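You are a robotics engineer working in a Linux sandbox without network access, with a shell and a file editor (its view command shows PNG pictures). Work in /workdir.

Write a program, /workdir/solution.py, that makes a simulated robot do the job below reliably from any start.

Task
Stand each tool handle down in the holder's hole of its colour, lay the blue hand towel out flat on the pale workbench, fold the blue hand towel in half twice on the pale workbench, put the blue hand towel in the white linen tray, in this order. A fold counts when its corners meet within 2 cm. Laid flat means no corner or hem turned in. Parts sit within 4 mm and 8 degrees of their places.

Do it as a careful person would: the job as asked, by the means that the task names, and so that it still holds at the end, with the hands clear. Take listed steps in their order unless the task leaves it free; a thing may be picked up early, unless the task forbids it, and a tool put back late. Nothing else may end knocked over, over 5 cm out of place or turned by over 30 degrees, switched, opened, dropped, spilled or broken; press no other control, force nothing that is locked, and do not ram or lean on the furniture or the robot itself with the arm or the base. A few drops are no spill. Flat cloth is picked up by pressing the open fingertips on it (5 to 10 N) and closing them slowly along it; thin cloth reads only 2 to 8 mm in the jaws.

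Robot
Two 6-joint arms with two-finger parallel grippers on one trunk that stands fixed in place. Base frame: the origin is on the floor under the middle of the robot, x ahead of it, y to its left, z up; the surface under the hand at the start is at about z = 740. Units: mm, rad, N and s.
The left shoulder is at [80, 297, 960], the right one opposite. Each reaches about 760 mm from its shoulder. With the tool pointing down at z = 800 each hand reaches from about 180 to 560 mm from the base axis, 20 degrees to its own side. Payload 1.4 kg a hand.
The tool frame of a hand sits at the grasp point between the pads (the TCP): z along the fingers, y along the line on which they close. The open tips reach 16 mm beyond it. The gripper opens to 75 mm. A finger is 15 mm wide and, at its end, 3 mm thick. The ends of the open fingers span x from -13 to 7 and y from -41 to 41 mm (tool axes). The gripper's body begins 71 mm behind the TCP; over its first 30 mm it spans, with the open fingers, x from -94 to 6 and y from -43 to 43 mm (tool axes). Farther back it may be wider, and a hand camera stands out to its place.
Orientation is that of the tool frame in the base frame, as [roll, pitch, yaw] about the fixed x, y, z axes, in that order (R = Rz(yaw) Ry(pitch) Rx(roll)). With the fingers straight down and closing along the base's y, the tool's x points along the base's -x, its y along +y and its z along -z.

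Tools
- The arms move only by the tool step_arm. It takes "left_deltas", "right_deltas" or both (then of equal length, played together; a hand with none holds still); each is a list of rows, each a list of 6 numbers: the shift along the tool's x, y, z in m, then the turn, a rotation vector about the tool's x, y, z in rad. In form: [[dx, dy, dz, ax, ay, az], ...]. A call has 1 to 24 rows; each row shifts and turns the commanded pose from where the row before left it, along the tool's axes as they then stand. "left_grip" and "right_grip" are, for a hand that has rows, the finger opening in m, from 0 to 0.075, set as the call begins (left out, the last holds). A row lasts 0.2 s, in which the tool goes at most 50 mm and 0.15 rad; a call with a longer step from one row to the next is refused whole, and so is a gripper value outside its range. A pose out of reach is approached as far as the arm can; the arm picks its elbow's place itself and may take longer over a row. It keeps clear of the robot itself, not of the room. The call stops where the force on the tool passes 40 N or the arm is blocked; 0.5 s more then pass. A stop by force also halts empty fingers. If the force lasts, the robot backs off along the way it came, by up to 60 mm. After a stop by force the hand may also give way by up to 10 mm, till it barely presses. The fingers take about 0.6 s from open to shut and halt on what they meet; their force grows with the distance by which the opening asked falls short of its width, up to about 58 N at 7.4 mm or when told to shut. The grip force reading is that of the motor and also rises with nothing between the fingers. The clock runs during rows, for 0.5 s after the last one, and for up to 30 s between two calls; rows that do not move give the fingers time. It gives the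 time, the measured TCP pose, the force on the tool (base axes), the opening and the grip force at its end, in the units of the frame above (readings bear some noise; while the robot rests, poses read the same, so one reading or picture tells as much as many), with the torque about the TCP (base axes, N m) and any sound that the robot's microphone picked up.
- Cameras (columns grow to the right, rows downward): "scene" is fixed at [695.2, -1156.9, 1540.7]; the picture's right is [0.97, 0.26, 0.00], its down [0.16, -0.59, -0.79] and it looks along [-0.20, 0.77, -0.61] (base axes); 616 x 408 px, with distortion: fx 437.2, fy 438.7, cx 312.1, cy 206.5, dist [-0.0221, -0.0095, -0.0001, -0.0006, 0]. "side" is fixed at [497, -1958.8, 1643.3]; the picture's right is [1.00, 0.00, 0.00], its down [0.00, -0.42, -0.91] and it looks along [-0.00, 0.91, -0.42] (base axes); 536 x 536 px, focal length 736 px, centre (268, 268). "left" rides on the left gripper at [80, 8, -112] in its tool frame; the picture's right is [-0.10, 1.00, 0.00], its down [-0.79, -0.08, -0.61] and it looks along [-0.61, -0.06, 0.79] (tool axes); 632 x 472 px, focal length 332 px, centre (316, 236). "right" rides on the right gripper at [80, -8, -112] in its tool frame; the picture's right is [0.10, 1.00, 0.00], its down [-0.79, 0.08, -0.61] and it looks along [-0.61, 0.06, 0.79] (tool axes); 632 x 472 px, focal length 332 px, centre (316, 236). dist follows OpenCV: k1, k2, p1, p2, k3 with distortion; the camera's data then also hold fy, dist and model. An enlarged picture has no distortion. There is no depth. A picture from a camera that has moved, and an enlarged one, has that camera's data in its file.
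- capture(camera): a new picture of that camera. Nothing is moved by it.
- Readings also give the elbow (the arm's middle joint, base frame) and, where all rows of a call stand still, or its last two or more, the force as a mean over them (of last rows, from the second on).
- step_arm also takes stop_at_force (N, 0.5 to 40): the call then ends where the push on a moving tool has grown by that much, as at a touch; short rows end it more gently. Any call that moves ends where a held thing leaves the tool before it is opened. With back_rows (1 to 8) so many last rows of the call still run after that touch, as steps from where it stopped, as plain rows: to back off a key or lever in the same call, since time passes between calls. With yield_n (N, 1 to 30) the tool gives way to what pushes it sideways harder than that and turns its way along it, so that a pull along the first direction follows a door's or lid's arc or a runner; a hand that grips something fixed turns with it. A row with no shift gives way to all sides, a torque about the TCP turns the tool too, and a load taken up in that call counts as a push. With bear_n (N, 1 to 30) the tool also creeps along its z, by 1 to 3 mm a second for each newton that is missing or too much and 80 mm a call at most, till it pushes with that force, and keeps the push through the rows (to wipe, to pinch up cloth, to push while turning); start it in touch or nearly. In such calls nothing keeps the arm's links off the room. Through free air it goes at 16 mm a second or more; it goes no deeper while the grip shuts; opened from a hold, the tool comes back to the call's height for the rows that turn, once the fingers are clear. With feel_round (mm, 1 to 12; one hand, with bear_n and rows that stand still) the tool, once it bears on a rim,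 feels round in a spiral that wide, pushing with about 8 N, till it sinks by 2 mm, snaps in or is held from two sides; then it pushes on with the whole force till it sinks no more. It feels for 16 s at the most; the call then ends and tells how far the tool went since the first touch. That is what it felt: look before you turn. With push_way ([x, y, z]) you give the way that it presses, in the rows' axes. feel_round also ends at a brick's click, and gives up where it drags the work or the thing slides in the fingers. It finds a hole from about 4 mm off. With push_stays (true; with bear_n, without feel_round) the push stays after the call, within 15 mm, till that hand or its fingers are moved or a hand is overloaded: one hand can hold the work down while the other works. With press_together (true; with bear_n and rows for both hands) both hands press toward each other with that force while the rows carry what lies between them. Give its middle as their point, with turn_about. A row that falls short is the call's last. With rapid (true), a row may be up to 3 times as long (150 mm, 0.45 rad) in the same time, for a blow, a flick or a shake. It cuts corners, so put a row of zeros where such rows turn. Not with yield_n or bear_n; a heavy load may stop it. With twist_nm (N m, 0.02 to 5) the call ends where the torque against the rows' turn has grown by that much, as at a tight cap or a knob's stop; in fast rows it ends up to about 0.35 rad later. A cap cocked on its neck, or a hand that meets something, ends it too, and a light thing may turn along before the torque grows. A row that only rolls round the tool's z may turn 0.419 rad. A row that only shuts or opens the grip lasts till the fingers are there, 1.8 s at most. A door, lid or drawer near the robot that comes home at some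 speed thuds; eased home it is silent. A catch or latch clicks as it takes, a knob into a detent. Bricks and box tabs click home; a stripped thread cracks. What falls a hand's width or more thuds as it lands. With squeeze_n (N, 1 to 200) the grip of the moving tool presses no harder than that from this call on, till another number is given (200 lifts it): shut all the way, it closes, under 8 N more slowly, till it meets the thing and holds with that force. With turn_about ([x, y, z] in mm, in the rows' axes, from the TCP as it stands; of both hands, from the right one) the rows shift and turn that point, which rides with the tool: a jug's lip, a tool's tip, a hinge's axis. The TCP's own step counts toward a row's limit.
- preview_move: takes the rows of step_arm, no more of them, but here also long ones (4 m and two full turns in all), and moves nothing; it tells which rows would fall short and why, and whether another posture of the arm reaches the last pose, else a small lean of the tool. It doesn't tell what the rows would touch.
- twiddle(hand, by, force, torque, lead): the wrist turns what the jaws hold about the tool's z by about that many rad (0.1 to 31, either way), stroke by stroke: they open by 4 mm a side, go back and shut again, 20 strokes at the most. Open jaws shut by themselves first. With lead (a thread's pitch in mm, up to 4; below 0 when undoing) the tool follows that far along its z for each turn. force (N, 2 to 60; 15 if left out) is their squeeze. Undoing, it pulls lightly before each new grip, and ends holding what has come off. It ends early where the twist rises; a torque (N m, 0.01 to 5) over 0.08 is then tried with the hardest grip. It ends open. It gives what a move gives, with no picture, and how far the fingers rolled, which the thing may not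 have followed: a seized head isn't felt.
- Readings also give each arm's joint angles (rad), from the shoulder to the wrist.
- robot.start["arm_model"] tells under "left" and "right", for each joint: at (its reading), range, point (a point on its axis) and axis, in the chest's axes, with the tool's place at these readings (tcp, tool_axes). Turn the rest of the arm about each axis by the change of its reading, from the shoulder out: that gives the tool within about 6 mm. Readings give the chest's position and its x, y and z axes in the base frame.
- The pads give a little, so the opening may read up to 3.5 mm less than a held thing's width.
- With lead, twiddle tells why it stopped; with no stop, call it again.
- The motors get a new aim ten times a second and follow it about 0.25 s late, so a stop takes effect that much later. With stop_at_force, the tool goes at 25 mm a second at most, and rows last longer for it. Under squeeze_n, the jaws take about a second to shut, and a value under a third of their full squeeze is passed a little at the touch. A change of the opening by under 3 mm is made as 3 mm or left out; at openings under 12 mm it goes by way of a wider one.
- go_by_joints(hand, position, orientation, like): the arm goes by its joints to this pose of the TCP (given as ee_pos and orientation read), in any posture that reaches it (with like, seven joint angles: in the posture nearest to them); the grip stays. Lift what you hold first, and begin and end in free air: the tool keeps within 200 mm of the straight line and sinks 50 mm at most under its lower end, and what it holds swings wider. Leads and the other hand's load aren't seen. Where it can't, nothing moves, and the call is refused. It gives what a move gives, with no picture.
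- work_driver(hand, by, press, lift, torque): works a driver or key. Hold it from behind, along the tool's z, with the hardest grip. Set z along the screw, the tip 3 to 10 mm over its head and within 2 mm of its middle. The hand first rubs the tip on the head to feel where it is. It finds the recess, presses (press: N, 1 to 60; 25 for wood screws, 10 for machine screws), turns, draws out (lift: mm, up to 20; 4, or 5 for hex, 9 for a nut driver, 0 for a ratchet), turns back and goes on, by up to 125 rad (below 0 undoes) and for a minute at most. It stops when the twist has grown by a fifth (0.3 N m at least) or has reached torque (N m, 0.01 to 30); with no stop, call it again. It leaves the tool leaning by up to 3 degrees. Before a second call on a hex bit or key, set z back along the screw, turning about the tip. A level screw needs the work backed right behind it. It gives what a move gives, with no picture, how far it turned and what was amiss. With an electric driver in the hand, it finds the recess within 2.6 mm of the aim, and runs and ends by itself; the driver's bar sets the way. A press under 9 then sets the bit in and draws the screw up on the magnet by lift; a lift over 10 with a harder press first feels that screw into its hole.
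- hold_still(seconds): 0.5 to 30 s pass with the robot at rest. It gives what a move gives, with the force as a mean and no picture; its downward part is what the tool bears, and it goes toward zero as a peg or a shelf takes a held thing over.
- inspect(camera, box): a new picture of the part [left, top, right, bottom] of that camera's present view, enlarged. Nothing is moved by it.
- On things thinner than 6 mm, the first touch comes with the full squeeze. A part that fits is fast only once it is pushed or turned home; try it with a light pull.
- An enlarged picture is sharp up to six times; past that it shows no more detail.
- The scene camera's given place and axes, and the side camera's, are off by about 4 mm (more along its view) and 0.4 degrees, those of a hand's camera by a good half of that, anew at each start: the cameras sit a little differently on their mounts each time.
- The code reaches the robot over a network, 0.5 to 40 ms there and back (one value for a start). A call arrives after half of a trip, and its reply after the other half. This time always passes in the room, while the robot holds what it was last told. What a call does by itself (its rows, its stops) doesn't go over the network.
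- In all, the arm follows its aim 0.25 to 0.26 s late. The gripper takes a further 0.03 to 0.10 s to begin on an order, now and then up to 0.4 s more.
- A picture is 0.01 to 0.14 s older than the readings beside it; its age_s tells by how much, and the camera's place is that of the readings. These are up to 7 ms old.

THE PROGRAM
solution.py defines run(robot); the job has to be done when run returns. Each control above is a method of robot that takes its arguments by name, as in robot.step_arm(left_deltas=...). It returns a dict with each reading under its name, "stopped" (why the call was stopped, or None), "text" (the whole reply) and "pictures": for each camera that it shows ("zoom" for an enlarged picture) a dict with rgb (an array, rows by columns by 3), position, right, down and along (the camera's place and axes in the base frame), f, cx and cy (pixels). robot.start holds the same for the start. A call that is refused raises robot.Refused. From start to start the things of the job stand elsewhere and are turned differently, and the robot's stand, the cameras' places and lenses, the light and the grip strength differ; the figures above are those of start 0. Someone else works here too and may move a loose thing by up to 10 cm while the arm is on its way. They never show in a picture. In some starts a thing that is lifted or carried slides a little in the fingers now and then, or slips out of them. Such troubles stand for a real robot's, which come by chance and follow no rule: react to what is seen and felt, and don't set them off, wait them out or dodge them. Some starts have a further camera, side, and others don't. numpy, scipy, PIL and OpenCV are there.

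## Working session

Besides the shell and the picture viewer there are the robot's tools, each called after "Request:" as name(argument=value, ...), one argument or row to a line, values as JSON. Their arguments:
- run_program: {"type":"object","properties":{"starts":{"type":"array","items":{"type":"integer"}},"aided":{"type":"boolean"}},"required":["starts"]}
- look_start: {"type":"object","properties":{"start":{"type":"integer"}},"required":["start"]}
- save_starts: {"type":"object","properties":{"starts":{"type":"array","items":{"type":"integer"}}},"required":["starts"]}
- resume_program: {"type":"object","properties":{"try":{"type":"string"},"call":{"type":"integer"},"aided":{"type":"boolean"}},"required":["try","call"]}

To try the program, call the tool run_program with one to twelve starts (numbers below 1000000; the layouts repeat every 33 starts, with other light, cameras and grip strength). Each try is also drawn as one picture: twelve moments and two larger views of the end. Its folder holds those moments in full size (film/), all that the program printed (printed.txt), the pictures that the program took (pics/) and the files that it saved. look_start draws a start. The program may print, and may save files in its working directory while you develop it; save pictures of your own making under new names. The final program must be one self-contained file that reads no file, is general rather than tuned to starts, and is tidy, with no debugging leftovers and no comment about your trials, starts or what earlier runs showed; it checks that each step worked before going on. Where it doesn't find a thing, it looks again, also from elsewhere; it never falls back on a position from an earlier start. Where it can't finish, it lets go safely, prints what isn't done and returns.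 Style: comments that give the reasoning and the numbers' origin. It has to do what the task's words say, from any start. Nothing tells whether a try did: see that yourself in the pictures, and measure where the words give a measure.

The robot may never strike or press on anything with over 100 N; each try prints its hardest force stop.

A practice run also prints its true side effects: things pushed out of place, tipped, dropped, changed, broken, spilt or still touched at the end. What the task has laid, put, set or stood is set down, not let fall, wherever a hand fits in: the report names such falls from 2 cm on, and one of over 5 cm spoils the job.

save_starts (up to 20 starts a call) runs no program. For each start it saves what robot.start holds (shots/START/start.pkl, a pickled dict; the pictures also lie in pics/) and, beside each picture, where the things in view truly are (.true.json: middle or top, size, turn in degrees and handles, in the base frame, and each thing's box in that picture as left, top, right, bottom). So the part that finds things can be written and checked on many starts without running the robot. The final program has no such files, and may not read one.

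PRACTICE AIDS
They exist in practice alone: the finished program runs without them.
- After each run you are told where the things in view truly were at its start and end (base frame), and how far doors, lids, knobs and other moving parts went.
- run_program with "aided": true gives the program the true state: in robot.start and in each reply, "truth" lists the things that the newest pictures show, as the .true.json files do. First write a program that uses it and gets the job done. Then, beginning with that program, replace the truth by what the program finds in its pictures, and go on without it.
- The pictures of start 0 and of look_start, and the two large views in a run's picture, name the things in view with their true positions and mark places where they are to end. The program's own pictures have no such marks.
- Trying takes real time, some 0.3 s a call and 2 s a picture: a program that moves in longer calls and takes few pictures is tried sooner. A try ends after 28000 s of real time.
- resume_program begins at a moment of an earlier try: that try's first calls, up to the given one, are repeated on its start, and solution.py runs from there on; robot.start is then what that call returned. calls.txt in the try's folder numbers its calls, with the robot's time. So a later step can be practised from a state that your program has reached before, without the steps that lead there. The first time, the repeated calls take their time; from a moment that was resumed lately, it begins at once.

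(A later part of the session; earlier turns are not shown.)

```bash
cd /workdir && cat src/20_view.py src/30_rig.py src/45_room.py
```

```text
# ---------------------------------------------------------------- pictures

def camera_axes(picture):
    return np.array([picture["right"], picture["down"], picture["along"]]).T


class View:
    """A picture without distortion, and the true pose of its camera."""

    def __init__(self, picture, pose, hidden=None, gains=1.0):
        self.rgb = np.clip(picture["rgb"][..., :3] * gains, 0, 255).astype(np.uint8)
        self.f = picture["f"]
        self.centre = vec(picture["cx"], picture["cy"]) - 0.5      # pixel centres lie at whole numbers here
        self.position, self.axes = pose
        self.hidden = np.zeros(self.rgb.shape[:2], bool) if hidden is None else hidden

    def project(self, points):
        local = (np.asarray(points, float) - self.position) @ self.axes
        return self.f * local[..., :2] / np.maximum(local[..., 2:], 1e-3) + self.centre

    def rays(self, pixels):
        flat = (np.asarray(pixels, float) - self.centre) / self.f
        return np.concatenate([flat, np.ones(flat.shape[:-1] + (1,))], -1) @ self.axes.T

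    def at_height(self, pixels, z):
        rays = self.rays(pixels)
        return self.position + rays * (z - self.position[2]) / np.minimum(rays[..., 2:], -1e-3)

    def plan(self, grid, z=BENCH, image=None):
        """The picture as if it lay in the level plane z, on the grid; and which cells it shows."""
        to_camera = self.axes.T @ np.column_stack([[0, grid.step, 0], [grid.step, 0, 0], vec(grid.low, z) - self.position])
        mapping = np.array([[self.f, 0, self.centre[0]], [0, self.f, self.centre[1]], [0, 0, 1]]) @ to_camera
        size = grid.shape[::-1]
        plan = cv2.warpPerspective(self.rgb if image is None else image, mapping, size,
                                   flags=cv2.INTER_LINEAR | cv2.WARP_INVERSE_MAP, borderMode=cv2.BORDER_REPLICATE)
        shown = np.pad(~self.hidden[2:-2, 2:-2], 2).astype(np.uint8)
        seen = cv2.warpPerspective(shown, mapping, size, flags=cv2.INTER_NEAREST | cv2.WARP_INVERSE_MAP) > 0
        depth = to_camera[2, 0] * np.arange(size[0]) + to_camera[2, 1] * np.arange(size[1])[:, None] + to_camera[2, 2]
        return plan, seen & (depth > 1)

    def plan_mask(self, grid, z, mask):
        plan, seen = self.plan(grid, z, mask.astype(np.uint8) * 255)
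        return (plan > 127) & seen


class Grid:
    """Cells on a level plane; rows run along x, columns along y."""

    def __init__(self, low, high, step):
        self.low, self.step = vec(low)[:2], step
        self.shape = tuple(int(n) for n in np.ceil((vec(high)[:2] - self.low) / step))

    def place(self, pixels):
        """From (column, row) to (x, y)."""
        return self.low + self.step * np.asarray(pixels, float)[..., ::-1]

    def pixel(self, places):
        return ((np.asarray(places, float)[..., :2] - self.low) / self.step)[..., ::-1]

    def sample(self, image, places):
        cells = np.clip(np.rint(self.pixel(places)[..., ::-1]).astype(int), 0, np.array(self.shape) - 1)
        return image[cells[..., 0], cells[..., 1]]

    def places(self):
        return self.low + self.step * np.moveaxis(np.indices(self.shape), 0, -1)


def disc(radius):
    return cv2.getStructuringElement(cv2.MORPH_ELLIPSE, (2 * int(radius) + 1,) * 2)


def grown(mask, radius):
    return cv2.dilate(mask.astype(np.uint8), disc(radius)) > 0


def shrunk(mask, radius):
    return cv2.erode(mask.astype(np.uint8), disc(radius)) > 0


def patches(mask, least=1):
    """The connected parts of a mask with at least so many cells, largest first."""
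    count, labels, stats, _ = cv2.connectedComponentsWithStats(mask.astype(np.uint8))
    order = sorted(range(1, count), key=lambda k: -stats[k, cv2.CC_STAT_AREA])
    return [labels == k for k in order if stats[k, cv2.CC_STAT_AREA] >= least]


def outline(mask):
    """The longest outer contour, as (column, row)."""
    contours = cv2.findContours(mask.astype(np.uint8), cv2.RETR_EXTERNAL, cv2.CHAIN_APPROX_NONE)[0]
    return max(contours, key=len)[:, 0].astype(float)


# ---------------------------------------------------------------- moving and looking

class Rig:
    """The robot, driven in true coordinates."""

    ROW = 0.2       # seconds

    def __init__(self, robot):
        self.robot = robot
        self.arms = {hand: Arm(hand, robot.start) for hand in HANDS}
        self.gripper = {hand: None for hand in HANDS}       # the pixels that the open gripper covers
        self.gains = {hand: 1.0 for hand in HANDS}          # these take out each camera's colour cast

    def call(self, name, **arguments):
        try:
            reply = getattr(self.robot, name)(**arguments)
        except self.robot.Refused as refusal:
            raise Failed(f"{name} was refused: {refusal}") from refusal
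        if "clock" in reply:
            for arm in self.arms.values():
                arm.read(reply)
        return reply

    def pose(self, hand):
        return self.arms[hand].pose

    def follow(self, paths, grips=None, pressing=False, **options):
        """Play equally long lists of poses, a row each.  Returns why the robot stopped short, or None."""
        tracks = {hand: [self.arms[hand].command] + self.arms[hand].commands(path) for hand, path in paths.items()}
        steps, scale = [], 3 if options.get("rapid") else 1
        for k in range(1, len(next(iter(tracks.values())))):
            rows = [self.arms[hand].row(track[k - 1], track[k]) for hand, track in tracks.items()]
            parts = int(np.ceil(max([1] + [max(norm(row[:3]) / 0.047, norm(row[3:]) / 0.14) / scale for row in rows])))
            steps += [{hand: track[k - 1] + (track[k] - track[k - 1]) * (i + 1) / parts for hand, track in tracks.items()}
                      for i in range(parts)]
        options.update({f"{hand}_grip": width / 1000 for hand, width in (grips or {}).items()})
        size = int(np.ceil(len(steps) / np.ceil(len(steps) / 24)))
        for first in range(0, len(steps), size):
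            for hand in paths:
                arm = self.arms[hand]
                angles = [arm.command] + [step[hand] for step in steps[first:first + size]]
                options[f"{hand}_deltas"] = [arm.row(a, b).tolist() for a, b in itertools.pairwise(angles)]
                arm.command = angles[-1]
            reply = self.call("step_arm", **options)
            trouble = reply["stopped"] or ("out of reach" if "out of reach" in reply["text"] else None)
            if trouble or not pressing:
                for hand in paths:
                    self.resync(hand)
            if trouble:
                return trouble
        # After a move with the elbow nearly straight, the hand takes two seconds to come to where it is read.
        elbows = [[q[2] for q in track] for track in tracks.values()]
        if not (pressing or options.get("rapid")) and any(min(e) < 1.0 and np.ptp(e) > 0.1 for e in elbows):
            self.call("hold_still", seconds=2.5)
        return None

    def resync(self, hand):
        """In free air a motor rests within its friction of the command, so any more is error in the record."""
        arm = self.arms[hand]
        arm.command = arm.q + np.clip(arm.command - arm.q, -1.25 * arm.FRICTION, 1.25 * arm.FRICTION)

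    def move(self, targets, speed=190.0, spin=0.55, **options):
        """Go straight through each hand's poses, all hands in step; speed in mm/s, spin in rad/s."""
        targets = {hand: [self.pose(hand)] + (way if isinstance(way, list) else [way]) for hand, way in targets.items()}
        paths = {hand: [] for hand in targets}
        for k in range(1, max(map(len, targets.values()))):
            legs = {hand: (way[min(k - 1, len(way) - 1)], way[min(k, len(way) - 1)]) for hand, way in targets.items()}
            seconds = max(max(norm(b[0] - a[0]) / speed, norm(rotvec(a[1].T @ b[1])) / spin) for a, b in legs.values())
            count = max(1, int(np.ceil(seconds / self.ROW)))
            for hand, (a, b) in legs.items():
                paths[hand] += [between(a, b, (i + 1) / count) for i in range(count)]
        return self.follow(paths, **options)

    def allows(self, *poses):
        """Whether the robot would take the hands through these poses (dicts by hand) without meeting itself."""
        rows = {}
        for hand in poses[0]:
            arm = self.arms[hand]
            if not arm.reaches(*[pose[hand] for pose in poses]):
                return False
            angles = [arm.command]
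            try:
                for pose in poses:
                    angles.append(arm.solve(pose[hand], angles[-1]))
            except OutOfReach:
                return False
            rows[f"{hand}_deltas"] = [arm.row(a, b).tolist() for a, b in itertools.pairwise(angles)]
        return "fall short" not in self.call("preview_move", **rows)["text"]

    def settle(self, targets, within=1.5):
        """Take out what friction left over; returns the largest distance that remains."""
        for attempt in range(5):
            misses = {hand: norm(self.pose(hand)[0] - pose[0]) for hand, pose in targets.items()}
            astray = {hand: [targets[hand]] for hand, miss in misses.items() if miss > within}
            if not astray or attempt == 4:
                return max(misses.values())
            self.follow(astray)

    def still(self, hands, rows, grips=None, **options):
        """Rows that leave the command where it is."""
        options.update({f"{hand}_deltas": [[0.0] * 6] * rows for hand in hands})
        options.update({f"{hand}_grip": width / 1000 for hand, width in (grips or {}).items()})
        return self.call("step_arm", **options)

    def look(self, hand):
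        arm = self.arms[hand]
        picture = self.call("capture", camera=hand)["pictures"][hand]
        return View(picture, arm.camera_pose(arm.pose), self.gripper[hand], self.gains[hand])

    def look_closely(self, hand, point, reach):
        """An enlarged picture of what lies within `reach` of a point in the hand camera's present view."""
        arm = self.arms[hand]
        view = View(arm.picture, arm.camera_pose(arm.pose))
        size = vec(view.rgb.shape[1::-1])
        half = reach * view.f / norm(point - view.position) * size / size[1]
        middle = np.clip(view.project(point), half, size - half)
        picture = self.call("inspect", camera=hand, box=[int(v) for v in vec(middle - half, middle + half)])["pictures"]["zoom"]
        return View(picture, arm.camera_pose(arm.pose), gains=self.gains[hand])


# ---------------------------------------------------------------- keeping clear of things

class Box:
    """A thing standing on the bench: its middle, the heading of its length, its size and the height of its top."""

    def __init__(self, middle, yaw, length, width, top):
        self.middle, self.yaw, self.half, self.top = vec(middle)[:2], yaw, vec(length, width) / 2, top
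        self.axes = np.array([toward(yaw), toward(yaw + 90)])

    def distance(self, points):
        """In plan; negative inside."""
        return (np.abs((np.asarray(points)[..., :2] - self.middle) @ self.axes.T) - self.half).max(axis=-1)

    def corners(self):
        return self.middle + (self.half * [[1, 1], [-1, 1], [-1, -1], [1, -1]]) @ self.axes


BEAM = Box((0, 0), 90, 900, 300, 885)       # the robot's own shoulder beam


def hand_points(pose, opening):
    """Points on the skin of a gripper.  A finger is a wedge, upright on the camera's side and slanting on the other."""
    finger = opening / 2
    # Slices across the tool's z: z, x from, x to, half the width.
    slices = np.array([(TIP, -10, 6, finger + 3), (-10, -35, 6, finger + 12), (-45, -94, 6, max(finger + 25, 43)),
                       (-100, -94, 6, 45), (-170, -80, -10, 35)])
    points = [vec(x0 + (x1 - x0) * u, half * v, z)
              for a, b in itertools.pairwise(slices) for z, x0, x1, half in np.linspace(a, b, 4)
              for u in np.linspace(0, 1, 5) for v in (-1, 0, 1)]
    camera = [vec(103 + dx, y, -130 + dz) for dx, dz in ((16, 0), (-16, 0), (0, 16), (0, -16)) for y in (-20, 20)]
    return pose[0] + np.array(points + camera) @ pose[1].T


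def clear_of(boxes, pose, opening, margin=2.0):
    points = hand_points(pose, opening)
    return not any(np.any((box.distance(points) < margin) & (points[:, 2] < box.top + margin)) for box in boxes)


def apart(poses, opening):
    """The gap between the two grippers."""
    left, right = (hand_points(poses[hand], opening) for hand in HANDS)
    return np.linalg.norm(left[:, None] - right, axis=2).min()
```

```bash
cd /workdir && cat src/60_towel_sight.py src/65_towel.py
```

```text
# ---------------------------------------------------------------- seeing the towel

CLOTH = BENCH + 2.0     # top of one layer of the towel
TABLE = Grid((120, -760), (860, 480), 1.0)
# Sizes measured in pictures.
TOWEL = vec(475, 296)
TRAY, TRAY_RIM, TRAY_FLOOR = vec(320, 225), BENCH + 30, BENCH + 4


def bluish(rgb):
    """The towel has 1.6 times as much blue as red, wood 0.6 and white or grey things at most 1.1.
    Its blurred border is taken up to where it is half wood."""
    red, green, blue = channels(rgb)
    return grown((blue > 1.25 * red) & (blue > 1.04 * green), 2) & (blue > 0.95 * red)


def blackish(rgb):
    """The robot's own dark grey."""
    return (rgb.max(axis=2) < 75) & (np.ptp(rgb, axis=2) < 12)


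def silhouette(views, colour, grid, z):
    """Which cells of the level plane z have that colour, and which are seen at all.  What stands up covers too
    much in a slanting view, never too little: so one view of something else there decides."""
    inside, outside = np.zeros(grid.shape, bool), np.zeros(grid.shape, bool)
    places = grid.places().astype(np.float32)
    for view in views:
        mask = colour(view.rgb)
        seen = view.plan_mask(grid, z, ~grown(shrunk(blackish(view.rgb) & ~mask, 2), 4))
        seen &= np.linalg.norm(places - view.position[:2].astype(np.float32), axis=2) < 1.9 * (view.position[2] - z)
        mask = view.plan_mask(grid, z, mask)
        inside |= seen & mask
        outside |= seen & ~mask
    return inside & ~outside, inside | outside


def bench_edge(views, limit):
    """The x of the bench's near edge: there the floor's yellow gives way to paler wood, all along y up to `limit`."""
    grid = Grid((BEAM.half[1], limit - 550), (400, limit), 1.5)
    rises = []
    for view in views:
        plan, seen = view.plan(grid)
        seen &= woody(plan)
        tint = np.log((plan[..., 2] + 8.0) / (plan[..., 0] + 8.0))
        rises.append(np.where(seen[4:] & seen[:-4], np.clip(tint[4:] - tint[:-4], -0.15, 0.15), 0).sum(axis=1))
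    return grid.low[0] + grid.step * (np.argmax(ndimage.gaussian_filter1d(sum(rises), 1.5)) + 2)


def find_tray(views):
    """The large white rectangle on the bench, or None."""
    grid = Grid((120, -860), (860, 480), 2.0)
    white = silhouette(views, whitish, grid, TRAY_RIM)[0]
    for patch in patches(grown(shrunk(shrunk(grown(white, 3), 3), 8), 8), 0.3 * TRAY.prod() / grid.step ** 2):
        middle, size, degrees = cv2.minAreaRect(grid.place(outline(patch)).astype(np.float32))
        if np.abs(sorted(size) - TRAY[::-1]).max() < 25:
            return Box(middle, wrap(2 * (degrees + (90 if size[1] > size[0] else 0))) / 2, *TRAY, TRAY_RIM)
    return None


def rim(mask, grid):
    """The outline of a mask as points 1 mm apart, anticlockwise."""
    points = ndimage.gaussian_filter1d(grid.place(outline(mask)), 1.5 / grid.step, axis=0, mode="wrap")
    if cv2.contourArea(points.astype(np.float32), oriented=True) < 0:
        points = points[::-1]
    points = np.vstack([points, points[:1]])
    along = np.r_[0, np.cumsum(np.linalg.norm(np.diff(points, axis=0), axis=1))]
    return np.column_stack([np.interp(np.arange(along[-1]), along, points[:, k]) for k in range(2)])


class Corner:
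    """A place where the outline juts out."""

    def __init__(self, points, index):
        self.index = index
        self.point = points[index]
        around = np.roll(points, -index, axis=0)
        (a, self.ahead, rough_a), (b, self.behind, rough_b) = fit_line(around[5:36]), fit_line(around[:-36:-1][4:])
        self.angle = np.degrees(np.arctan2(cross(self.ahead, self.behind), self.ahead @ self.behind)) % 360
        self.inward = toward(heading(self.ahead) + self.angle / 2)
        # The towel's own corner is square and sharp, with straight hems; a fold's is blunt or round.
        apex = a + self.ahead * cross(b - a, self.behind) / max(cross(self.ahead, self.behind), 0.1)
        self.flaw = abs(self.angle - 90) / 20 + max(norm(apex - self.point) - 2, 0) / 3 + (rough_a + rough_b) / 2
        if self.flaw < 1:
            self.point = apex


def corners_of(points):
    """The corners along an outline."""
    ahead, behind = np.roll(points, -22, axis=0) - points, np.roll(points, 22, axis=0) - points
    angle = np.degrees(np.arctan2(cross(ahead, behind), (ahead * behind).sum(axis=1))) % 360
    sharpest = (angle == ndimage.minimum_filter1d(angle, 51, mode="wrap")) & (angle < 140)
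    return [Corner(points, index) for index in np.flatnonzero(sharpest)]


class Towel:
    """The towel as it lies, from views of it."""

    def __init__(self, views, grid=TABLE, z=CLOTH):
        blue, seen = silhouette(views, bluish, grid, z)
        # Gaps between the views count as towel where it lies all round them.
        found = patches(blue | (~seen & shrunk(grown(blue, 12 / grid.step), 12 / grid.step)), 2000 / grid.step ** 2)
        if not found:
            raise Failed("the towel is not in sight")
        self.grid, self.mask = grid, ndimage.binary_fill_holes(found[0])
        self.area = self.mask.sum() * grid.step ** 2
        self.rim = rim(self.mask, grid)
        self.middle = grid.places()[self.mask].mean(axis=0)
        self.corners = corners_of(self.rim)

    def covers(self, places):
        return self.grid.sample(self.mask, places)

    def rectangle(self):
        """The rectangle that most of the outline follows, and how far the outline strays from it at worst."""
        middle, size, degrees = cv2.minAreaRect(self.rim.astype(np.float32))
        box = Box(middle, wrap(2 * (degrees + (90 if size[1] > size[0] else 0))) / 2, max(size), min(size), CLOTH)

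        def strays(x):
            return Box(x[:2], *x[2:], CLOTH).distance(self.rim)

        x = optimize.least_squares(strays, vec(box.middle, box.yaw, 2 * box.half), loss="cauchy", f_scale=3).x
        return Box(x[:2], *x[2:], CLOTH), np.abs(strays(x)).max()


# ---------------------------------------------------------------- handling cloth

# Where the left hand goes to look at the towel: x, offset from the middle of the free strip, z, yaw, lean.
# The right hand goes to the mirrored places.
TOWEL_LOOKOUTS = [(320, 190, 965, -80, -10), (290, 140, 990, -8, 0), (480, 140, 1000, -15, 27)]
SIDE = {"left": 1.0, "right": -1.0}
INSET = 16.0        # from a corner to the middle of the fingers, whose ends are 15 mm wide
# A scoop takes up a hem with a pleat only 15 mm high, which falls open again; a higher one topples and tucks the
# hem in.  One finger starts on the bench beside the hem, the other on the cloth, and they meet half way.
# Its stages: how far the outer finger is past the hem, and the opening.
SCOOP = [(-4, 37), (2, 25), (7.5, 14), (14.5, 0)]
HOLDS = 1.2         # the least opening that a pleat reads; empty fingers read up to 0.4


def lifted(poses, height):
    return {hand: raised(pose, height) for hand, pose in poses.items()}


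def pitched(inward, degrees):
    """The turn that swings the fingers from straight down toward the heading `inward`."""
    return turn(np.radians(degrees) * vec(toward(inward - 90), 0))


class Grip:
    """How a hand stands to a hem: its yaw from the heading `inward`, which points into the cloth, and its lean."""

    def __init__(self, place, inward, yaw, lean, thick):
        self.place, self.inward, self.yaw, self.lean, self.thick = place, inward, yaw, lean, thick

    def turned(self, inward, pitch):
        return pitched(inward, pitch) @ facing(inward + self.yaw, self.lean)

    def scooping(self, past, opening):
        """The outer fingertip is on the bench; the hand is pitched so that the inner one is on top of the cloth."""
        rotation = self.turned(self.inward, np.degrees(self.thick / SCOOP[0][1]) + 1)
        across = rotation[:, 1] * np.sign(rotation[:2, 1] @ toward(self.inward))
        tip = vec(self.place + past * toward(self.inward), BENCH + 7 * abs(np.sin(np.radians(self.lean))))
        return tip - TIP * rotation[:, 2] + across * opening / 2, rotation


class Cloth:
    """What the hands can do with cloth on the free strip of bench between the tool board and the tray."""

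    def __init__(self, rig, views, things):
        self.rig, self.arms = rig, rig.arms
        self.things = things                        # what the hands have to keep clear of, the holder first
        self.limit = things[0].middle[1] - 105      # the board reaches this far from the holder's middle
        self.edge = bench_edge(views, self.limit - 20)
        self.tray = find_tray(views)
        self.y = self.limit - 50 - TOWEL[1] / 2     # the middle of the strip

    # ---- moving

    def go(self, *poses, **options):
        """Move the hands through poses, each a dict by hand; being stopped on the way fails the step."""
        trouble = self.rig.move({hand: [pose[hand] for pose in poses] for hand in poses[0]}, **options)
        if trouble:
            raise Failed(trouble)

    def abreast(self, x, z, lean, width, yaw=0.0):
        """Both hands side by side over the strip, turned in by `yaw`."""
        return {hand: arm.eased((vec(x, self.y + SIDE[hand] * width / 2, z), facing(-SIDE[hand] * yaw, lean)))
                for hand, arm in self.arms.items()}

    def clear(self, poses, opening=SCOOP[0][1]):
        """Whether the hands reach these poses and touch neither each other nor anything on the bench."""
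        boxes = self.things + [BEAM] + ([self.tray] if self.tray else [])
        return (all(clear_of(boxes, pose, opening, 8) and self.arms[hand].reaches(pose) for hand, pose in poses.items())
                and (len(poses) == 1 or apart(poses, opening) > 27))

    def roomy(self, poses):
        """Poses above these, high enough to clear the standing tools and wide enough apart for the hands to turn."""
        gap = (poses["left"][0] - poses["right"][0])[:2]
        spread = unit(gap) * max(0, 320 - norm(gap)) / 2
        points = {hand: vec(pose[0][:2] + SIDE[hand] * spread, 0) for hand, pose in poses.items()}
        return {hand: self.arms[hand].eased((np.maximum(points[hand], vec(285, -np.inf, max(935, pose[0][2]))), pose[1]))
                for hand, pose in poses.items()}

    def here(self):
        return {hand: self.rig.pose(hand) for hand in HANDS}

    def hover(self, poses, opening=75):
        """Bring empty hands to poses near the bench."""
        self.go(self.roomy(self.here()), self.roomy(poses), poses, grips=dict.fromkeys(HANDS, opening))

    # ---- looking

    def survey(self):
        self.views = []
        self.go(self.roomy(self.here()), grips=dict.fromkeys(HANDS, 75))
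        for x, aside, z, yaw, lean in TOWEL_LOOKOUTS:
            self.go(self.abreast(x, z, lean, 2 * aside, -yaw))
            self.views += [self.rig.look(hand) for hand in HANDS]
        return Towel(self.views)

    def close_by(self, hand, place, z=CLOTH):
        """The part of the towel round a place, as that hand sees it now."""
        return Towel([self.rig.look(hand)], Grid(place - 100, place + 100, 0.5), z)

    # ---- taking hold

    def press(self, poses, force):
        """Set the fingertips down at these poses and bear on them."""
        self.go(lifted(poses, 12), speed=90)
        self.rig.settle(lifted(poses, 12), 2.0)
        self.go(lifted(poses, 2), speed=50)
        self.rig.still(poses, 5, bear_n=force)

    def let_up(self, poses, height):
        """Lift after pressing, which has left the command some 20 mm too deep.  The robot may take the cloth's
        settling in the fingers for a slip and stop once."""
        for hand in poses:
            self.arms[hand].command = self.arms[hand].q.copy()
        if self.rig.move(lifted(poses, height + 20), speed=90):
            self.go(lifted(poses, height), speed=90)

    def slide(self, hand, start, end):
        """Draw the cloth over the bench under one hand's fingertips: it slides more easily on wood than on them."""
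        other = next(other for other in HANDS if other != hand)
        yaw = heading(end - self.arms[hand].points[0][:2])
        for swerve, lean in itertools.product((-30, -50, 0), (0, -12, 12, -24, 24)):
            rotation = facing(yaw + swerve * SIDE[hand], lean)
            first, last = ({hand: (vec(place, CLOTH + 3) - TIP * rotation[:, 2], rotation)} for place in (start, end))
            if all(self.clear(poses, 16) for poses in (first, last, lifted(first, 50))):
                break
        else:
            raise Failed("the fingers can't get at the towel to draw it")
        aside = self.abreast(330, 950, 10, 620)[other]
        self.hover({**lifted(first, 50), other: aside}, 16)
        self.press(first, 4)
        rows = int(norm(end - start) / 16) + 1
        self.rig.follow({hand: [between(first[hand], last[hand], (k + 1) / rows) for k in range(rows)]}, pressing=True, bear_n=4)
        self.let_up({hand: self.rig.pose(hand)}, 50)

    def plan_grips(self, spots, thick, flips=(0,)):
        """The most natural grips on a hem that the robot can make, or None.  `spots` gives a point on the hem and
        the inward heading for each hand.  Unflipped, the hands face each other, leaning apart to make room."""
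        options = {hand: [] for hand in spots}
        for hand, flip, swerve, lean in itertools.product(spots, flips, (0, 8, -8, 16, -16), (8, 0, 16, 24, -8, -16, -24)):
            grip = Grip(*spots[hand], flip + swerve - 90 * SIDE[hand], lean, thick)
            pose = grip.scooping(*SCOOP[0])
            if self.clear({hand: pose}) and self.clear({hand: raised(pose, 75)}, 75):
                options[hand].append((abs(swerve) / 6 + ((lean - 5) / 14) ** 2 + flip / 180, grip, pose))
        previews = 0
        for choice in sorted(itertools.product(*options.values()), key=lambda choice: sum(option[0] for option in choice)):
            poses = {hand: option[2] for hand, option in zip(spots, choice)}
            if len(poses) == 1:
                return {hand: choice[0][1] for hand in spots}
            if apart(poses, SCOOP[0][1]) > 28 + 2 * previews:
                previews += 1
                if self.rig.allows(self.roomy(self.here()), self.roomy(poses), lifted(poses, 75), poses):
                    return {hand: option[1] for hand, option in zip(spots, choice)}
        return None

    def scoop(self, grips):
        """Take up the hem.  Returns the hands that hold it."""
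        stages = [{hand: grip.scooping(*stage) for hand, grip in grips.items()} for stage in SCOOP]
        self.go(lifted(stages[0], 40), grips=dict.fromkeys(grips, SCOOP[0][1]))
        self.press(stages[0], 8)
        for (before, after), (_, opening) in zip(itertools.pairwise(stages), SCOOP[1:]):
            options = {f"{hand}_grip": opening / 1000 for hand in grips}
            for hand, (point, rotation) in before.items():
                # The fingers drag the hand about as they close; most of that is taken back at each stage.
                shift = after[hand][0] - point + 0.6 * vec((point - self.rig.pose(hand)[0])[:2], 0)
                options[f"{hand}_deltas"] = [[*(rotation.T @ shift / 3000), 0, 0, 0]] * 3
            self.rig.call("step_arm", bear_n=8, **options)
        self.let_up(stages[-1], 35)
        return [hand for hand in grips if self.arms[hand].opening > HOLDS]

    def release(self, hands):
        self.rig.still(hands, 4, grips=dict.fromkeys(hands, 50))
        self.go({hand: self.arms[hand].tilted(raised(self.rig.pose(hand), 60)) for hand in hands}, speed=80)
```

```bash
cd /workdir && cat exp/dev.py exp/snap.py exp/lay.py exp/t41.py exp/off.py v2.sh build.sh
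```

```text
import pickle, time, os, copy
np.set_printoptions(precision=1,suppress=True,linewidth=200)
def dump(name,obj): pickle.dump(obj,open(name+'.pkl','wb'))
class Spy:
    """counts calls and keeps the newest truth"""
    def __init__(s,robot,n=0): s._r=robot; s.n=n; s.start=robot.start; s.Refused=robot.Refused; s.truth={}; s.last=robot.start; s._t(robot.start)
    def _t(s,r):
        for t in r.get('truth') or []: s.truth[t['name']]=t
    def __getattr__(s,name):
        def f(**kw):
            s.n+=1; r=getattr(s._r,name)(**kw); s._t(r)
            if 'clock' in r: s.last=r
            if r.get('stopped') or 'out of reach' in r['text']: log('   !',s.n,[l[-170:] for l in extra(r)])
            return r
        return f
def extra(r): return [l for l in r['text'].split('\n') if not l.startswith(('left_','right_','chest','clock')) and 'joints allow' not in l]
def checkpoint(rig,name,more=None):
    dump('cp_'+name,(rig.robot.n,{h:dict(a.__dict__) for h,a in rig.arms.items()},rig.gripper,(more,rig.gains,'v2'))); log('CHECKPOINT',name,'call',rig.robot.n,'clock',rig.robot.last['clock'])
def restore(robot,path):
    n,arms,gr,more=pickle.load(open('/workdir/runs/'+path+'.pkl','rb'))
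    rig=Rig.__new__(Rig); rig.robot=Spy(robot,n); rig.gripper=gr; rig.arms={}
    for h,d in arms.items(): a=Arm.__new__(Arm); a.__dict__.update(d); rig.arms[h]=a
    if isinstance(more,tuple) and more[-1]=='v2': more,rig.gains,_=more
    else: rig.gains={h:48/np.mean(pickle.load(open('/workdir/shots/%s/start.pkl'%path.split('start')[1].split('/')[0],'rb'))['pictures'][h]['rgb'][-70:-5,200:450,:3],axis=(0,1)) for h in HANDS}
    for h,a in rig.arms.items():
        if not hasattr(a,'picture'): a.picture=pickle.load(open('/workdir/shots/%s/start.pkl'%path.split('start')[1].split('/')[0],'rb'))['pictures'][h]
    rig.more=more
    return rig
def scene(rig,centre=(380,-30,800),half=330,cam='scene'):
    p=SC.get(cam)
    if p is None: p=SC[cam]=rig.call('capture',camera=cam)['pictures'][cam]
    v=View(p,(p['position'],camera_axes(p))); c=v.project(centre); r=half*v.f/norm(vec(centre)-v.position); h,w=v.rgb.shape[:2]
    box=[max(0,c[0]-r),max(0,c[1]-r*h/w),min(w,c[0]+r),min(h,c[1]+r*h/w)]
    return rig.call('inspect',camera=cam,box=[int(b) for b in box])['pictures']['zoom']
SC={}
def tow(rig,msg=''):
    t=rig.robot.truth.get('blue hand towel',{}); print('  [',rig.robot.n,msg,'] towel',t.get('own_corners'),'open',t.get('lies_open'),'top',t.get('top_z'),{k:v for k,v in t.items() if k not in('name','centre','corners','top_z','own_corners','lies_open','box')})
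    return np.array(t.get('own_corners',[]))
def state(rig,h,msg=''):
    a=rig.arms[h]; r=rig.robot.last; print('  [',rig.robot.n,msg,']',h,a.pose[0],'F',a.force,'open',a.opening,r[h+'_grip_force'],'lag',(a.command-a.q)*1000,extra(r))
def dist(c): print('   edges',[round(norm(c[k]-c[(k+1)%4])) for k in range(4)],'diag',round(norm(c[0]-c[2])),round(norm(c[1]-c[3])))
def pinch0(rig,spots,width=36,z=762,steps=(24,12,0),n=7):
    hs=list(spots)
    up={h:(vec(p,820),R) for h,(p,R) in spots.items()}
    rig.move(up,grips={h:width for h in hs}); rig.settle(up,2.5)
    rig.move({h:(vec(p,z),R) for h,(p,R) in spots.items()},speed=80)
    rig.still(hs,8,bear_n=n)
    for h in hs: state(rig,h,'bear')
    for w in steps:
        rig.still(hs,4,grips={h:w for h in hs},bear_n=n)
    for h in hs: state(rig,h,'closed')
def restore2(robot,path,n):
    rig=restore(robot,path); rig.robot.n=n
    for a in rig.arms.values(): a.read(robot.start); a.command=a.q.copy()
    return rig
def survey0(rig,name,y=-70):
    views=[]
    for l,r in (((270,1000,5),(350,1020,20)),((430,1060,30),(330,940,-12))):
        rig.move({'left':(vec(l[0],y+135,l[1]),facing(-8,l[2])),'right':(vec(r[0],y-135,r[1]),facing(8,r[2]))},grips={'left':75,'right':75})
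        views+=[rig.look(h) for h in HANDS]
    ch=Chart(views); im=ch.rgb.copy(); m=patches(ch.blue)[0]
    cv2.drawContours(im,[outline(m).astype(int)],-1,(255,255,0),1)
    c=tow(rig,name)
    if len(c):
        dist(c)
        for k,p in enumerate(c): u=tuple(map(int,TABLE.pixel(p))); cv2.circle(im,u,4,(255,0,0),1); cv2.putText(im,str(k+1),u,0,.5,(255,255,255))
    print('   area',m.sum()); cv2.imwrite(f'chart_{name}.png',im[:700,400:1000,::-1]); dump('views_'+name,[v.__dict__ for v in views])
    return ch,c
def two(x,z,lean,w=250,y=-70,yaw=20): return {'left':(vec(x,y+w/2,z),facing(-yaw,lean)),'right':(vec(x,y-w/2,z),facing(yaw,lean))}
def ways(*ps): return {h:[p[h] for p in ps] for h in HANDS}
def seq(pts,ns):
    out={h:[] for h in HANDS}
    for a,b,n in zip(pts,pts[1:],ns):
        for h in HANDS: out[h]+=[between(a[h],b[h],(i+1)/n) for i in range(n)]
    return out
def stretch(rig,x,z,lean,w,y=-70,yaw=20):
    for k in range(10):
        rig.move(two(x,z,lean,w,y,yaw),speed=60)
        got=rig.pose('left')[0][1]-rig.pose('right')[0][1]
        print('   w',w,'got',round(got),[rig.arms[h].force for h in HANDS])
        if got<w-12: return got
        w+=12
    return got
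def near_corner(rig,h,p,yaw,name=None):
    pose=(vec(p+35*toward(yaw),850),facing(yaw)); rig.move({h:pose},grips={h:75}); v=rig.look(h)
    g=Grid(p-110,p+110,0.5); ch=Chart([v],g); m=patches(ch.blue)[0]
    cs=corners_of(rim(m,g)); c=min(cs,key=lambda c:norm(c.point-p))
    print('   corner',c.point,'angle',round(c.angle),'inward',round(heading(c.inward)),'flaw',round(c.flaw,2))
    return c
def pinch1(rig,spots,width=28,steps=(19,12,0),n=7,lift=45,look=False):
    hs=list(spots)
    at=lambda z:{h:(vec(p,z),R) for h,(p,R) in spots.items()}
    rig.move(at(800),grips={h:width for h in hs})
    rig.move(at(770),speed=80); rig.settle(at(770),3); rig.move(at(761),speed=50)
    rig.still(hs,6,bear_n=n)
    print('   at',[rig.pose(h)[0]-vec(spots[h][0],0) for h in hs])
    if look: [rig.look(h) for h in hs]
    for w in steps: rig.still(hs,3,grips={h:w for h in hs},bear_n=n)
    rig.move({h:raised(rig.pose(h),lift) for h in hs},speed=90)
    for h in hs: state(rig,h,'lifted')
    if look: [rig.look(h) for h in hs]
    assert all(rig.arms[h].opening>1 for h in hs)
def start_no():
    import re
    m=re.search(r'start(\d+)',os.getcwd()); return int(m.group(1)) if m else -1

class Chart:
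    def __init__(self, views, grid=TABLE, z=CLOTH):
        self.grid = grid
        self.rgb = np.zeros(grid.shape + (3,), np.uint8)
        best = np.full(grid.shape, np.inf, np.float32)
        places = grid.places().astype(np.float32)
        for view in views:
            plan, seen = view.plan(grid, z)
            seen &= view.plan_mask(grid, z, ~grown(shrunk(blackish(view.rgb) & ~bluish(view.rgb), 2), 4))
            height = view.position[2] - z
            slope = np.linalg.norm(places - view.position[:2].astype(np.float32), axis=2) / height
            blur = height * (1 + slope ** 2)
            better = seen & (slope < 1.9) & (blur < best)
            self.rgb[better], best[better] = plan[better], blur[better]
        self.blue,self.seen=silhouette(views,bluish,grid,z)

def log(*a):
    with open('log.txt','a') as f: print(*a,file=f)
def run(robot):
    import traceback
    try: main(robot)
    except Exception as e: print('EXC',repr(e)[:200],[(f.name,f.lineno) for f in traceback.extract_tb(e.__traceback__)][1:])
def keep(w): return {k:(v.__dict__ if isinstance(v,Box) else [b.__dict__ for b in v] if k=='things' else v) for k,v in w.__dict__.items() if k not in('rig','arms','views','towel')}
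def as_box(d): b=Box.__new__(Box); b.__dict__.update(d); return b
def revive(robot,path):
    rig=restore(robot,path); w=Cloth.__new__(Cloth); d=dict(rig.more); d['things']=[as_box(b) for b in d['things']]
    if d.get('tray'): d['tray']=as_box(d['tray'])
    w.__dict__.update(d); w.rig=rig; w.arms=rig.arms; return rig,w
def load_views(path,gains=1):
    out=[]
    for d in pickle.load(open(path if path.startswith(('/','runs')) else '/workdir/runs/'+path+'.pkl','rb')):
        v=View.__new__(View); v.__dict__.update(d); out.append(v)
    return out
def save_chart(w,name,extra=()):
    ch=Chart(w.views); im=ch.rgb.copy(); T=Towel(w.views)
    cv2.drawContours(im,[outline(T.mask).astype(int)],-1,(255,255,0),1)
    t=w.rig.robot.truth.get('blue hand towel',{}); c=np.array(t.get('own_corners',[]))
    for k,p in enumerate(c): u=tuple(map(int,TABLE.pixel(p))); cv2.circle(im,u,4,(255,0,0),1); cv2.putText(im,str(k+1),u,0,.5,(255,255,255))
    y=int(w.y+760); cv2.imwrite(f'chart_{name}.png',im[20:660,y-230:y+230,::-1]); dump('views_'+name,[v.__dict__ for v in w.views])
    b,s=T.rectangle()
    log('  ',name,w.rig.robot.n,'open',t.get('lies_open'),'top',t.get('top_z'),'rect',b.middle,round(b.yaw),2*b.half,'stray',round(s),'area',T.area, 'edges',[round(norm(c[k]-c[(k+1)%4])) for k in range(len(c))])
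def corners(rig,msg,cam=None):
    if cam: scene(rig,(550,-50,950),420,cam)
    else: rig.look('left')
    t=rig.robot.truth['blue hand towel']; log('  ',rig.robot.n,msg,[rig.pose(h)[0].round().tolist() for h in HANDS],[[int(v) for v in c] for c in t['own_corners']],t['lies_open'],'top',t['top_z'])
def prev(rig,h,pose):
    a=rig.arms[h]
    try: q=a.solve(pose)
    except OutOfReach: return 'no ik'
    r=rig.robot._r.preview_move(**{h+'_deltas':[a.row(a.command,q).tolist()]}); rig.robot.n+=1; return r['text'][:200]
def stack(rig,msg='',h='right'):
    rig.look(h); c=np.array(rig.robot.truth['blue hand towel']['own_corners']); log('  ',rig.robot.n,msg,c.astype(int).tolist(),'spread',round(max(norm(a-b) for a in c for b in c)),'top',rig.robot.truth['blue hand towel']['top_z']); return c

def slide(rig,P,Q,rows,force,**kw):
    d={f'{h}_deltas':[list(vec(P[h][1].T@(Q[h][0]-P[h][0])/1000/rows,rotvec(P[h][1].T@Q[h][1])/rows))]*rows for h in P}
    return rig.call('step_arm',**d,bear_n=force,**kw)
def px_shift(a,b):
    s=cv2.SIFT_create(400,contrastThreshold=0.01); (ka,da),(kb,db)=[s.detectAndCompute(v.rgb,(~grown(v.hidden,6)).astype(np.uint8)) for v in (a,b)]
    m=[x for x,y in cv2.BFMatcher().knnMatch(da,db,k=2) if x.distance<.7*y.distance]
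    return round(float(np.median([norm(np.subtract(ka[x.queryIdx].pt,kb[x.trainIdx].pt)) for x in m])),1) if m else -1
def hem(w,h,p,inward):
    T=Towel([w.rig.look(h)],Grid(p-80,p+80,0.5)); s=np.arange(-70,70,.5)
    pts=p+s[:,None]*toward(inward); return pts[np.argmax(T.covers(pts))]
def snap(rig,h,name):
    im=rig.look(h).rgb[110:260,190:440].copy(); cv2.putText(im,name,(2,12),0,.42,(255,0,0)); SN.append(im)
SN=[]
def sheet(cols):
    ims=SN+[np.zeros_like(SN[0])]*(-len(SN)%cols); cv2.imwrite('sheet.png',np.vstack([np.hstack(ims[i:i+cols]) for i in range(0,len(ims),cols)])[...,::-1])
def close_up(rig,h,name,reach=42,up=0):
    p=rig.pose(h); im=cv2.resize(rig.look_closely(h,p[0]+(8-up)*p[1][:,2],reach).rgb,(400,299),interpolation=cv2.INTER_AREA); cv2.putText(im,name,(2,12),0,.45,(255,0,0)); SN.append(im)
S=SIDE
def near_pair(T):
    cs=T.corners; n=len(T.rim)
    pairs=[(a.flaw+b.flaw+abs((b.index-a.index)%n-290)/30+(a.point[0]+b.point[0])/400,a,b) for a in cs for b in cs if a is not b]
    return min(pairs,key=lambda p:p[0])[1:]
def spot(h,c):
    along=c.ahead if h=='left' else c.behind
    return c.point+INSET*along,heading(along)+90*S[h]
def take(w,cs,thick=1.6,flips=(0,)):
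    grips=w.plan_grips({h:spot(h,c) for h,c in cs.items()},thick,flips)
    log('  grips',grips and [(g.place,round(g.inward),g.yaw,g.lean) for g in grips.values()])
    w.hover({h:raised(g.scooping(*SCOOP[0]),75) for h,g in grips.items()})
    for h,g in grips.items():
        T=w.close_by(h,cs[h].point); c=min(T.corners,key=lambda c:norm(c.point-cs[h].point)); p,i=spot(h,c)
        line=p+np.arange(-30,30,.5)[:,None]*toward(i); g.place=line[np.argmax(T.covers(line))]; log('   ',h,c.point,round(c.angle),round(c.flaw,1),g.place,round(i))
    held=w.scoop(grips); log('  held',[w.arms[h].opening for h in HANDS]); assert len(held)==2
    return grips
def hp(w,x,z,pitch,width,lean=8,y=None,yaw=0):
    Z=turn([0,0,np.radians(yaw)]); y=w.y if y is None else y
    return {h:(vec(x,y,z)+Z@vec(0,S[h]*width/2,0),Z@turn([0,-np.radians(pitch),0])@facing(-90*S[h],lean)) for h in HANDS}
def stretch(w,held,width):
    for width in np.arange(width,TOWEL[1],10):
        w.go(held(width),speed=60); reached=norm(w.rig.pose('left')[0]-w.rig.pose('right')[0])
        if reached<width-9: break
    return reached
def swing_lay(w,width,z0=1188):
    rig=w.rig; at=lambda x,z,p:hp(w,x,z,p,width); far=700
    w.go(at(310,900,5),at(340,1020,35),at(420,1150,65),at(far-195,z0+30,92),speed=150)
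    width=stretch(w,lambda k:hp(w,far-195,z0+25,95,k),width+8); w.width=width; log('  width',width)
    rig.call('hold_still',seconds=2); corners(rig,'hang'); checkpoint(rig,'hang',keep(w))
    rows=[(-130,25,95),(-65,25,95),(0,25,95),(0,10,95),(-8,-28,92),(-45,-50,88),(-90,-72,84),(-135,-100,78),(-175,-135,70)]
    P=[at(far+dx,z0+dz,p) for dx,dz,p in rows]
    t=rig.follow({h:[p[h] for p in P] for h in HANDS},rapid=True); corners(rig,f'foot {t}')
    near=max(w.edge+40,250)
    w.go(at(near+70,835,15),at(near+30,790,5),at(near,781,0),speed=130); corners(rig,'laid'); [close_up(rig,h,'down') for h in HANDS]; checkpoint(rig,'laid',keep(w))
    w.release(HANDS); [close_up(rig,h,'free',60,-60) for h in HANDS]
def begin(robot):
    rig=Rig(Spy(robot)); views=calibrate(rig); checkpoint(rig,'cal'); dump('views_cal',[w.__dict__ for w in views])
    tw=Toolwork(rig,views); tw.find_holes(views); return rig,Cloth(rig,views,tw.holder())
def first_pass(w,T):
    rig=w.rig; a,b=near_pair(T); off=38*(a.ahead+a.behind)
    w.slide('left',a.point+off,vec(max(w.edge+55,255),w.y+147)+off)
    T=w.survey(); save_chart(w,'0'); checkpoint(rig,'slid',keep(w)); a,b=near_pair(T)
    take(w,{'left':a,'right':b}); [close_up(rig,h,'held') for h in HANDS]
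    swing_lay(w,245); sheet(6)
    T=w.survey(); save_chart(w,'1'); checkpoint(rig,'flat',keep(w)); return T
def main(robot):
    n=start_no(); rig,w=revive(robot,f'057_start{n}/cp_p0'); first_pass(w,Towel(load_views(f'057_start{n}/views_0')))
import sys; sys.path.insert(0,'/workdir')
from solution import *
class Fake:
    Refused=Exception; start={}
def fake(path): return revive(Fake(),path)
#!/bin/bash
# v2.sh : log, scene zooms, charts and sheet of the newest run
d=$(ls -d /workdir/runs/* | tail -1); cd $d; cat log.txt; rm -f /tmp/m.png
python3 - <<'Q'
import glob,json,cv2,numpy as np
ims=[]
for f in sorted(glob.glob('pics/*zoom.png')):
    j=json.load(open(f[:-3]+'json'))
    if 700<abs(j['position'][1])<1700: ims.append(cv2.imread(f))
ims+=[cv2.imread(f) for f in sorted(glob.glob('chart*.png'))]
H=330; ims=[cv2.resize(i,(int(i.shape[1]*H/i.shape[0]),H),interpolation=cv2.INTER_AREA) if i.shape[0]<i.shape[1] else cv2.resize(cv2.rotate(i,cv2.ROTATE_90_COUNTERCLOCKWISE),(int(i.shape[0]*H/i.shape[1]),H),interpolation=cv2.INTER_AREA) for i in ims]
rows=[[]]
for i in ims:
    if sum(k.shape[1] for k in rows[-1])+i.shape[1]>1500: rows.append([])
    rows[-1].append(i)
rows=[np.hstack(r) for r in rows if r]
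for f in glob.glob('sheet*.png'):
    b=cv2.imread(f); s=min(1,1200/b.shape[1]); rows.append(cv2.resize(b,None,fx=s,fy=s,interpolation=cv2.INTER_AREA))
W=max(r.shape[1] for r in rows); cv2.imwrite('/tmp/m.png',np.vstack([np.pad(r,((0,0),(0,W-r.shape[1]),(0,0))) for r in rows]))
Q
#!/bin/bash
# build.sh [exp files...] : library + experiment -> solution.py
cd /workdir
if [ $# -eq 0 ]; then cat src/*.py > solution.py; else cat $(ls src/*.py | grep -v 90_) exp/dev.py "$@" > solution.py; fi
python3 -m py_compile solution.py
```

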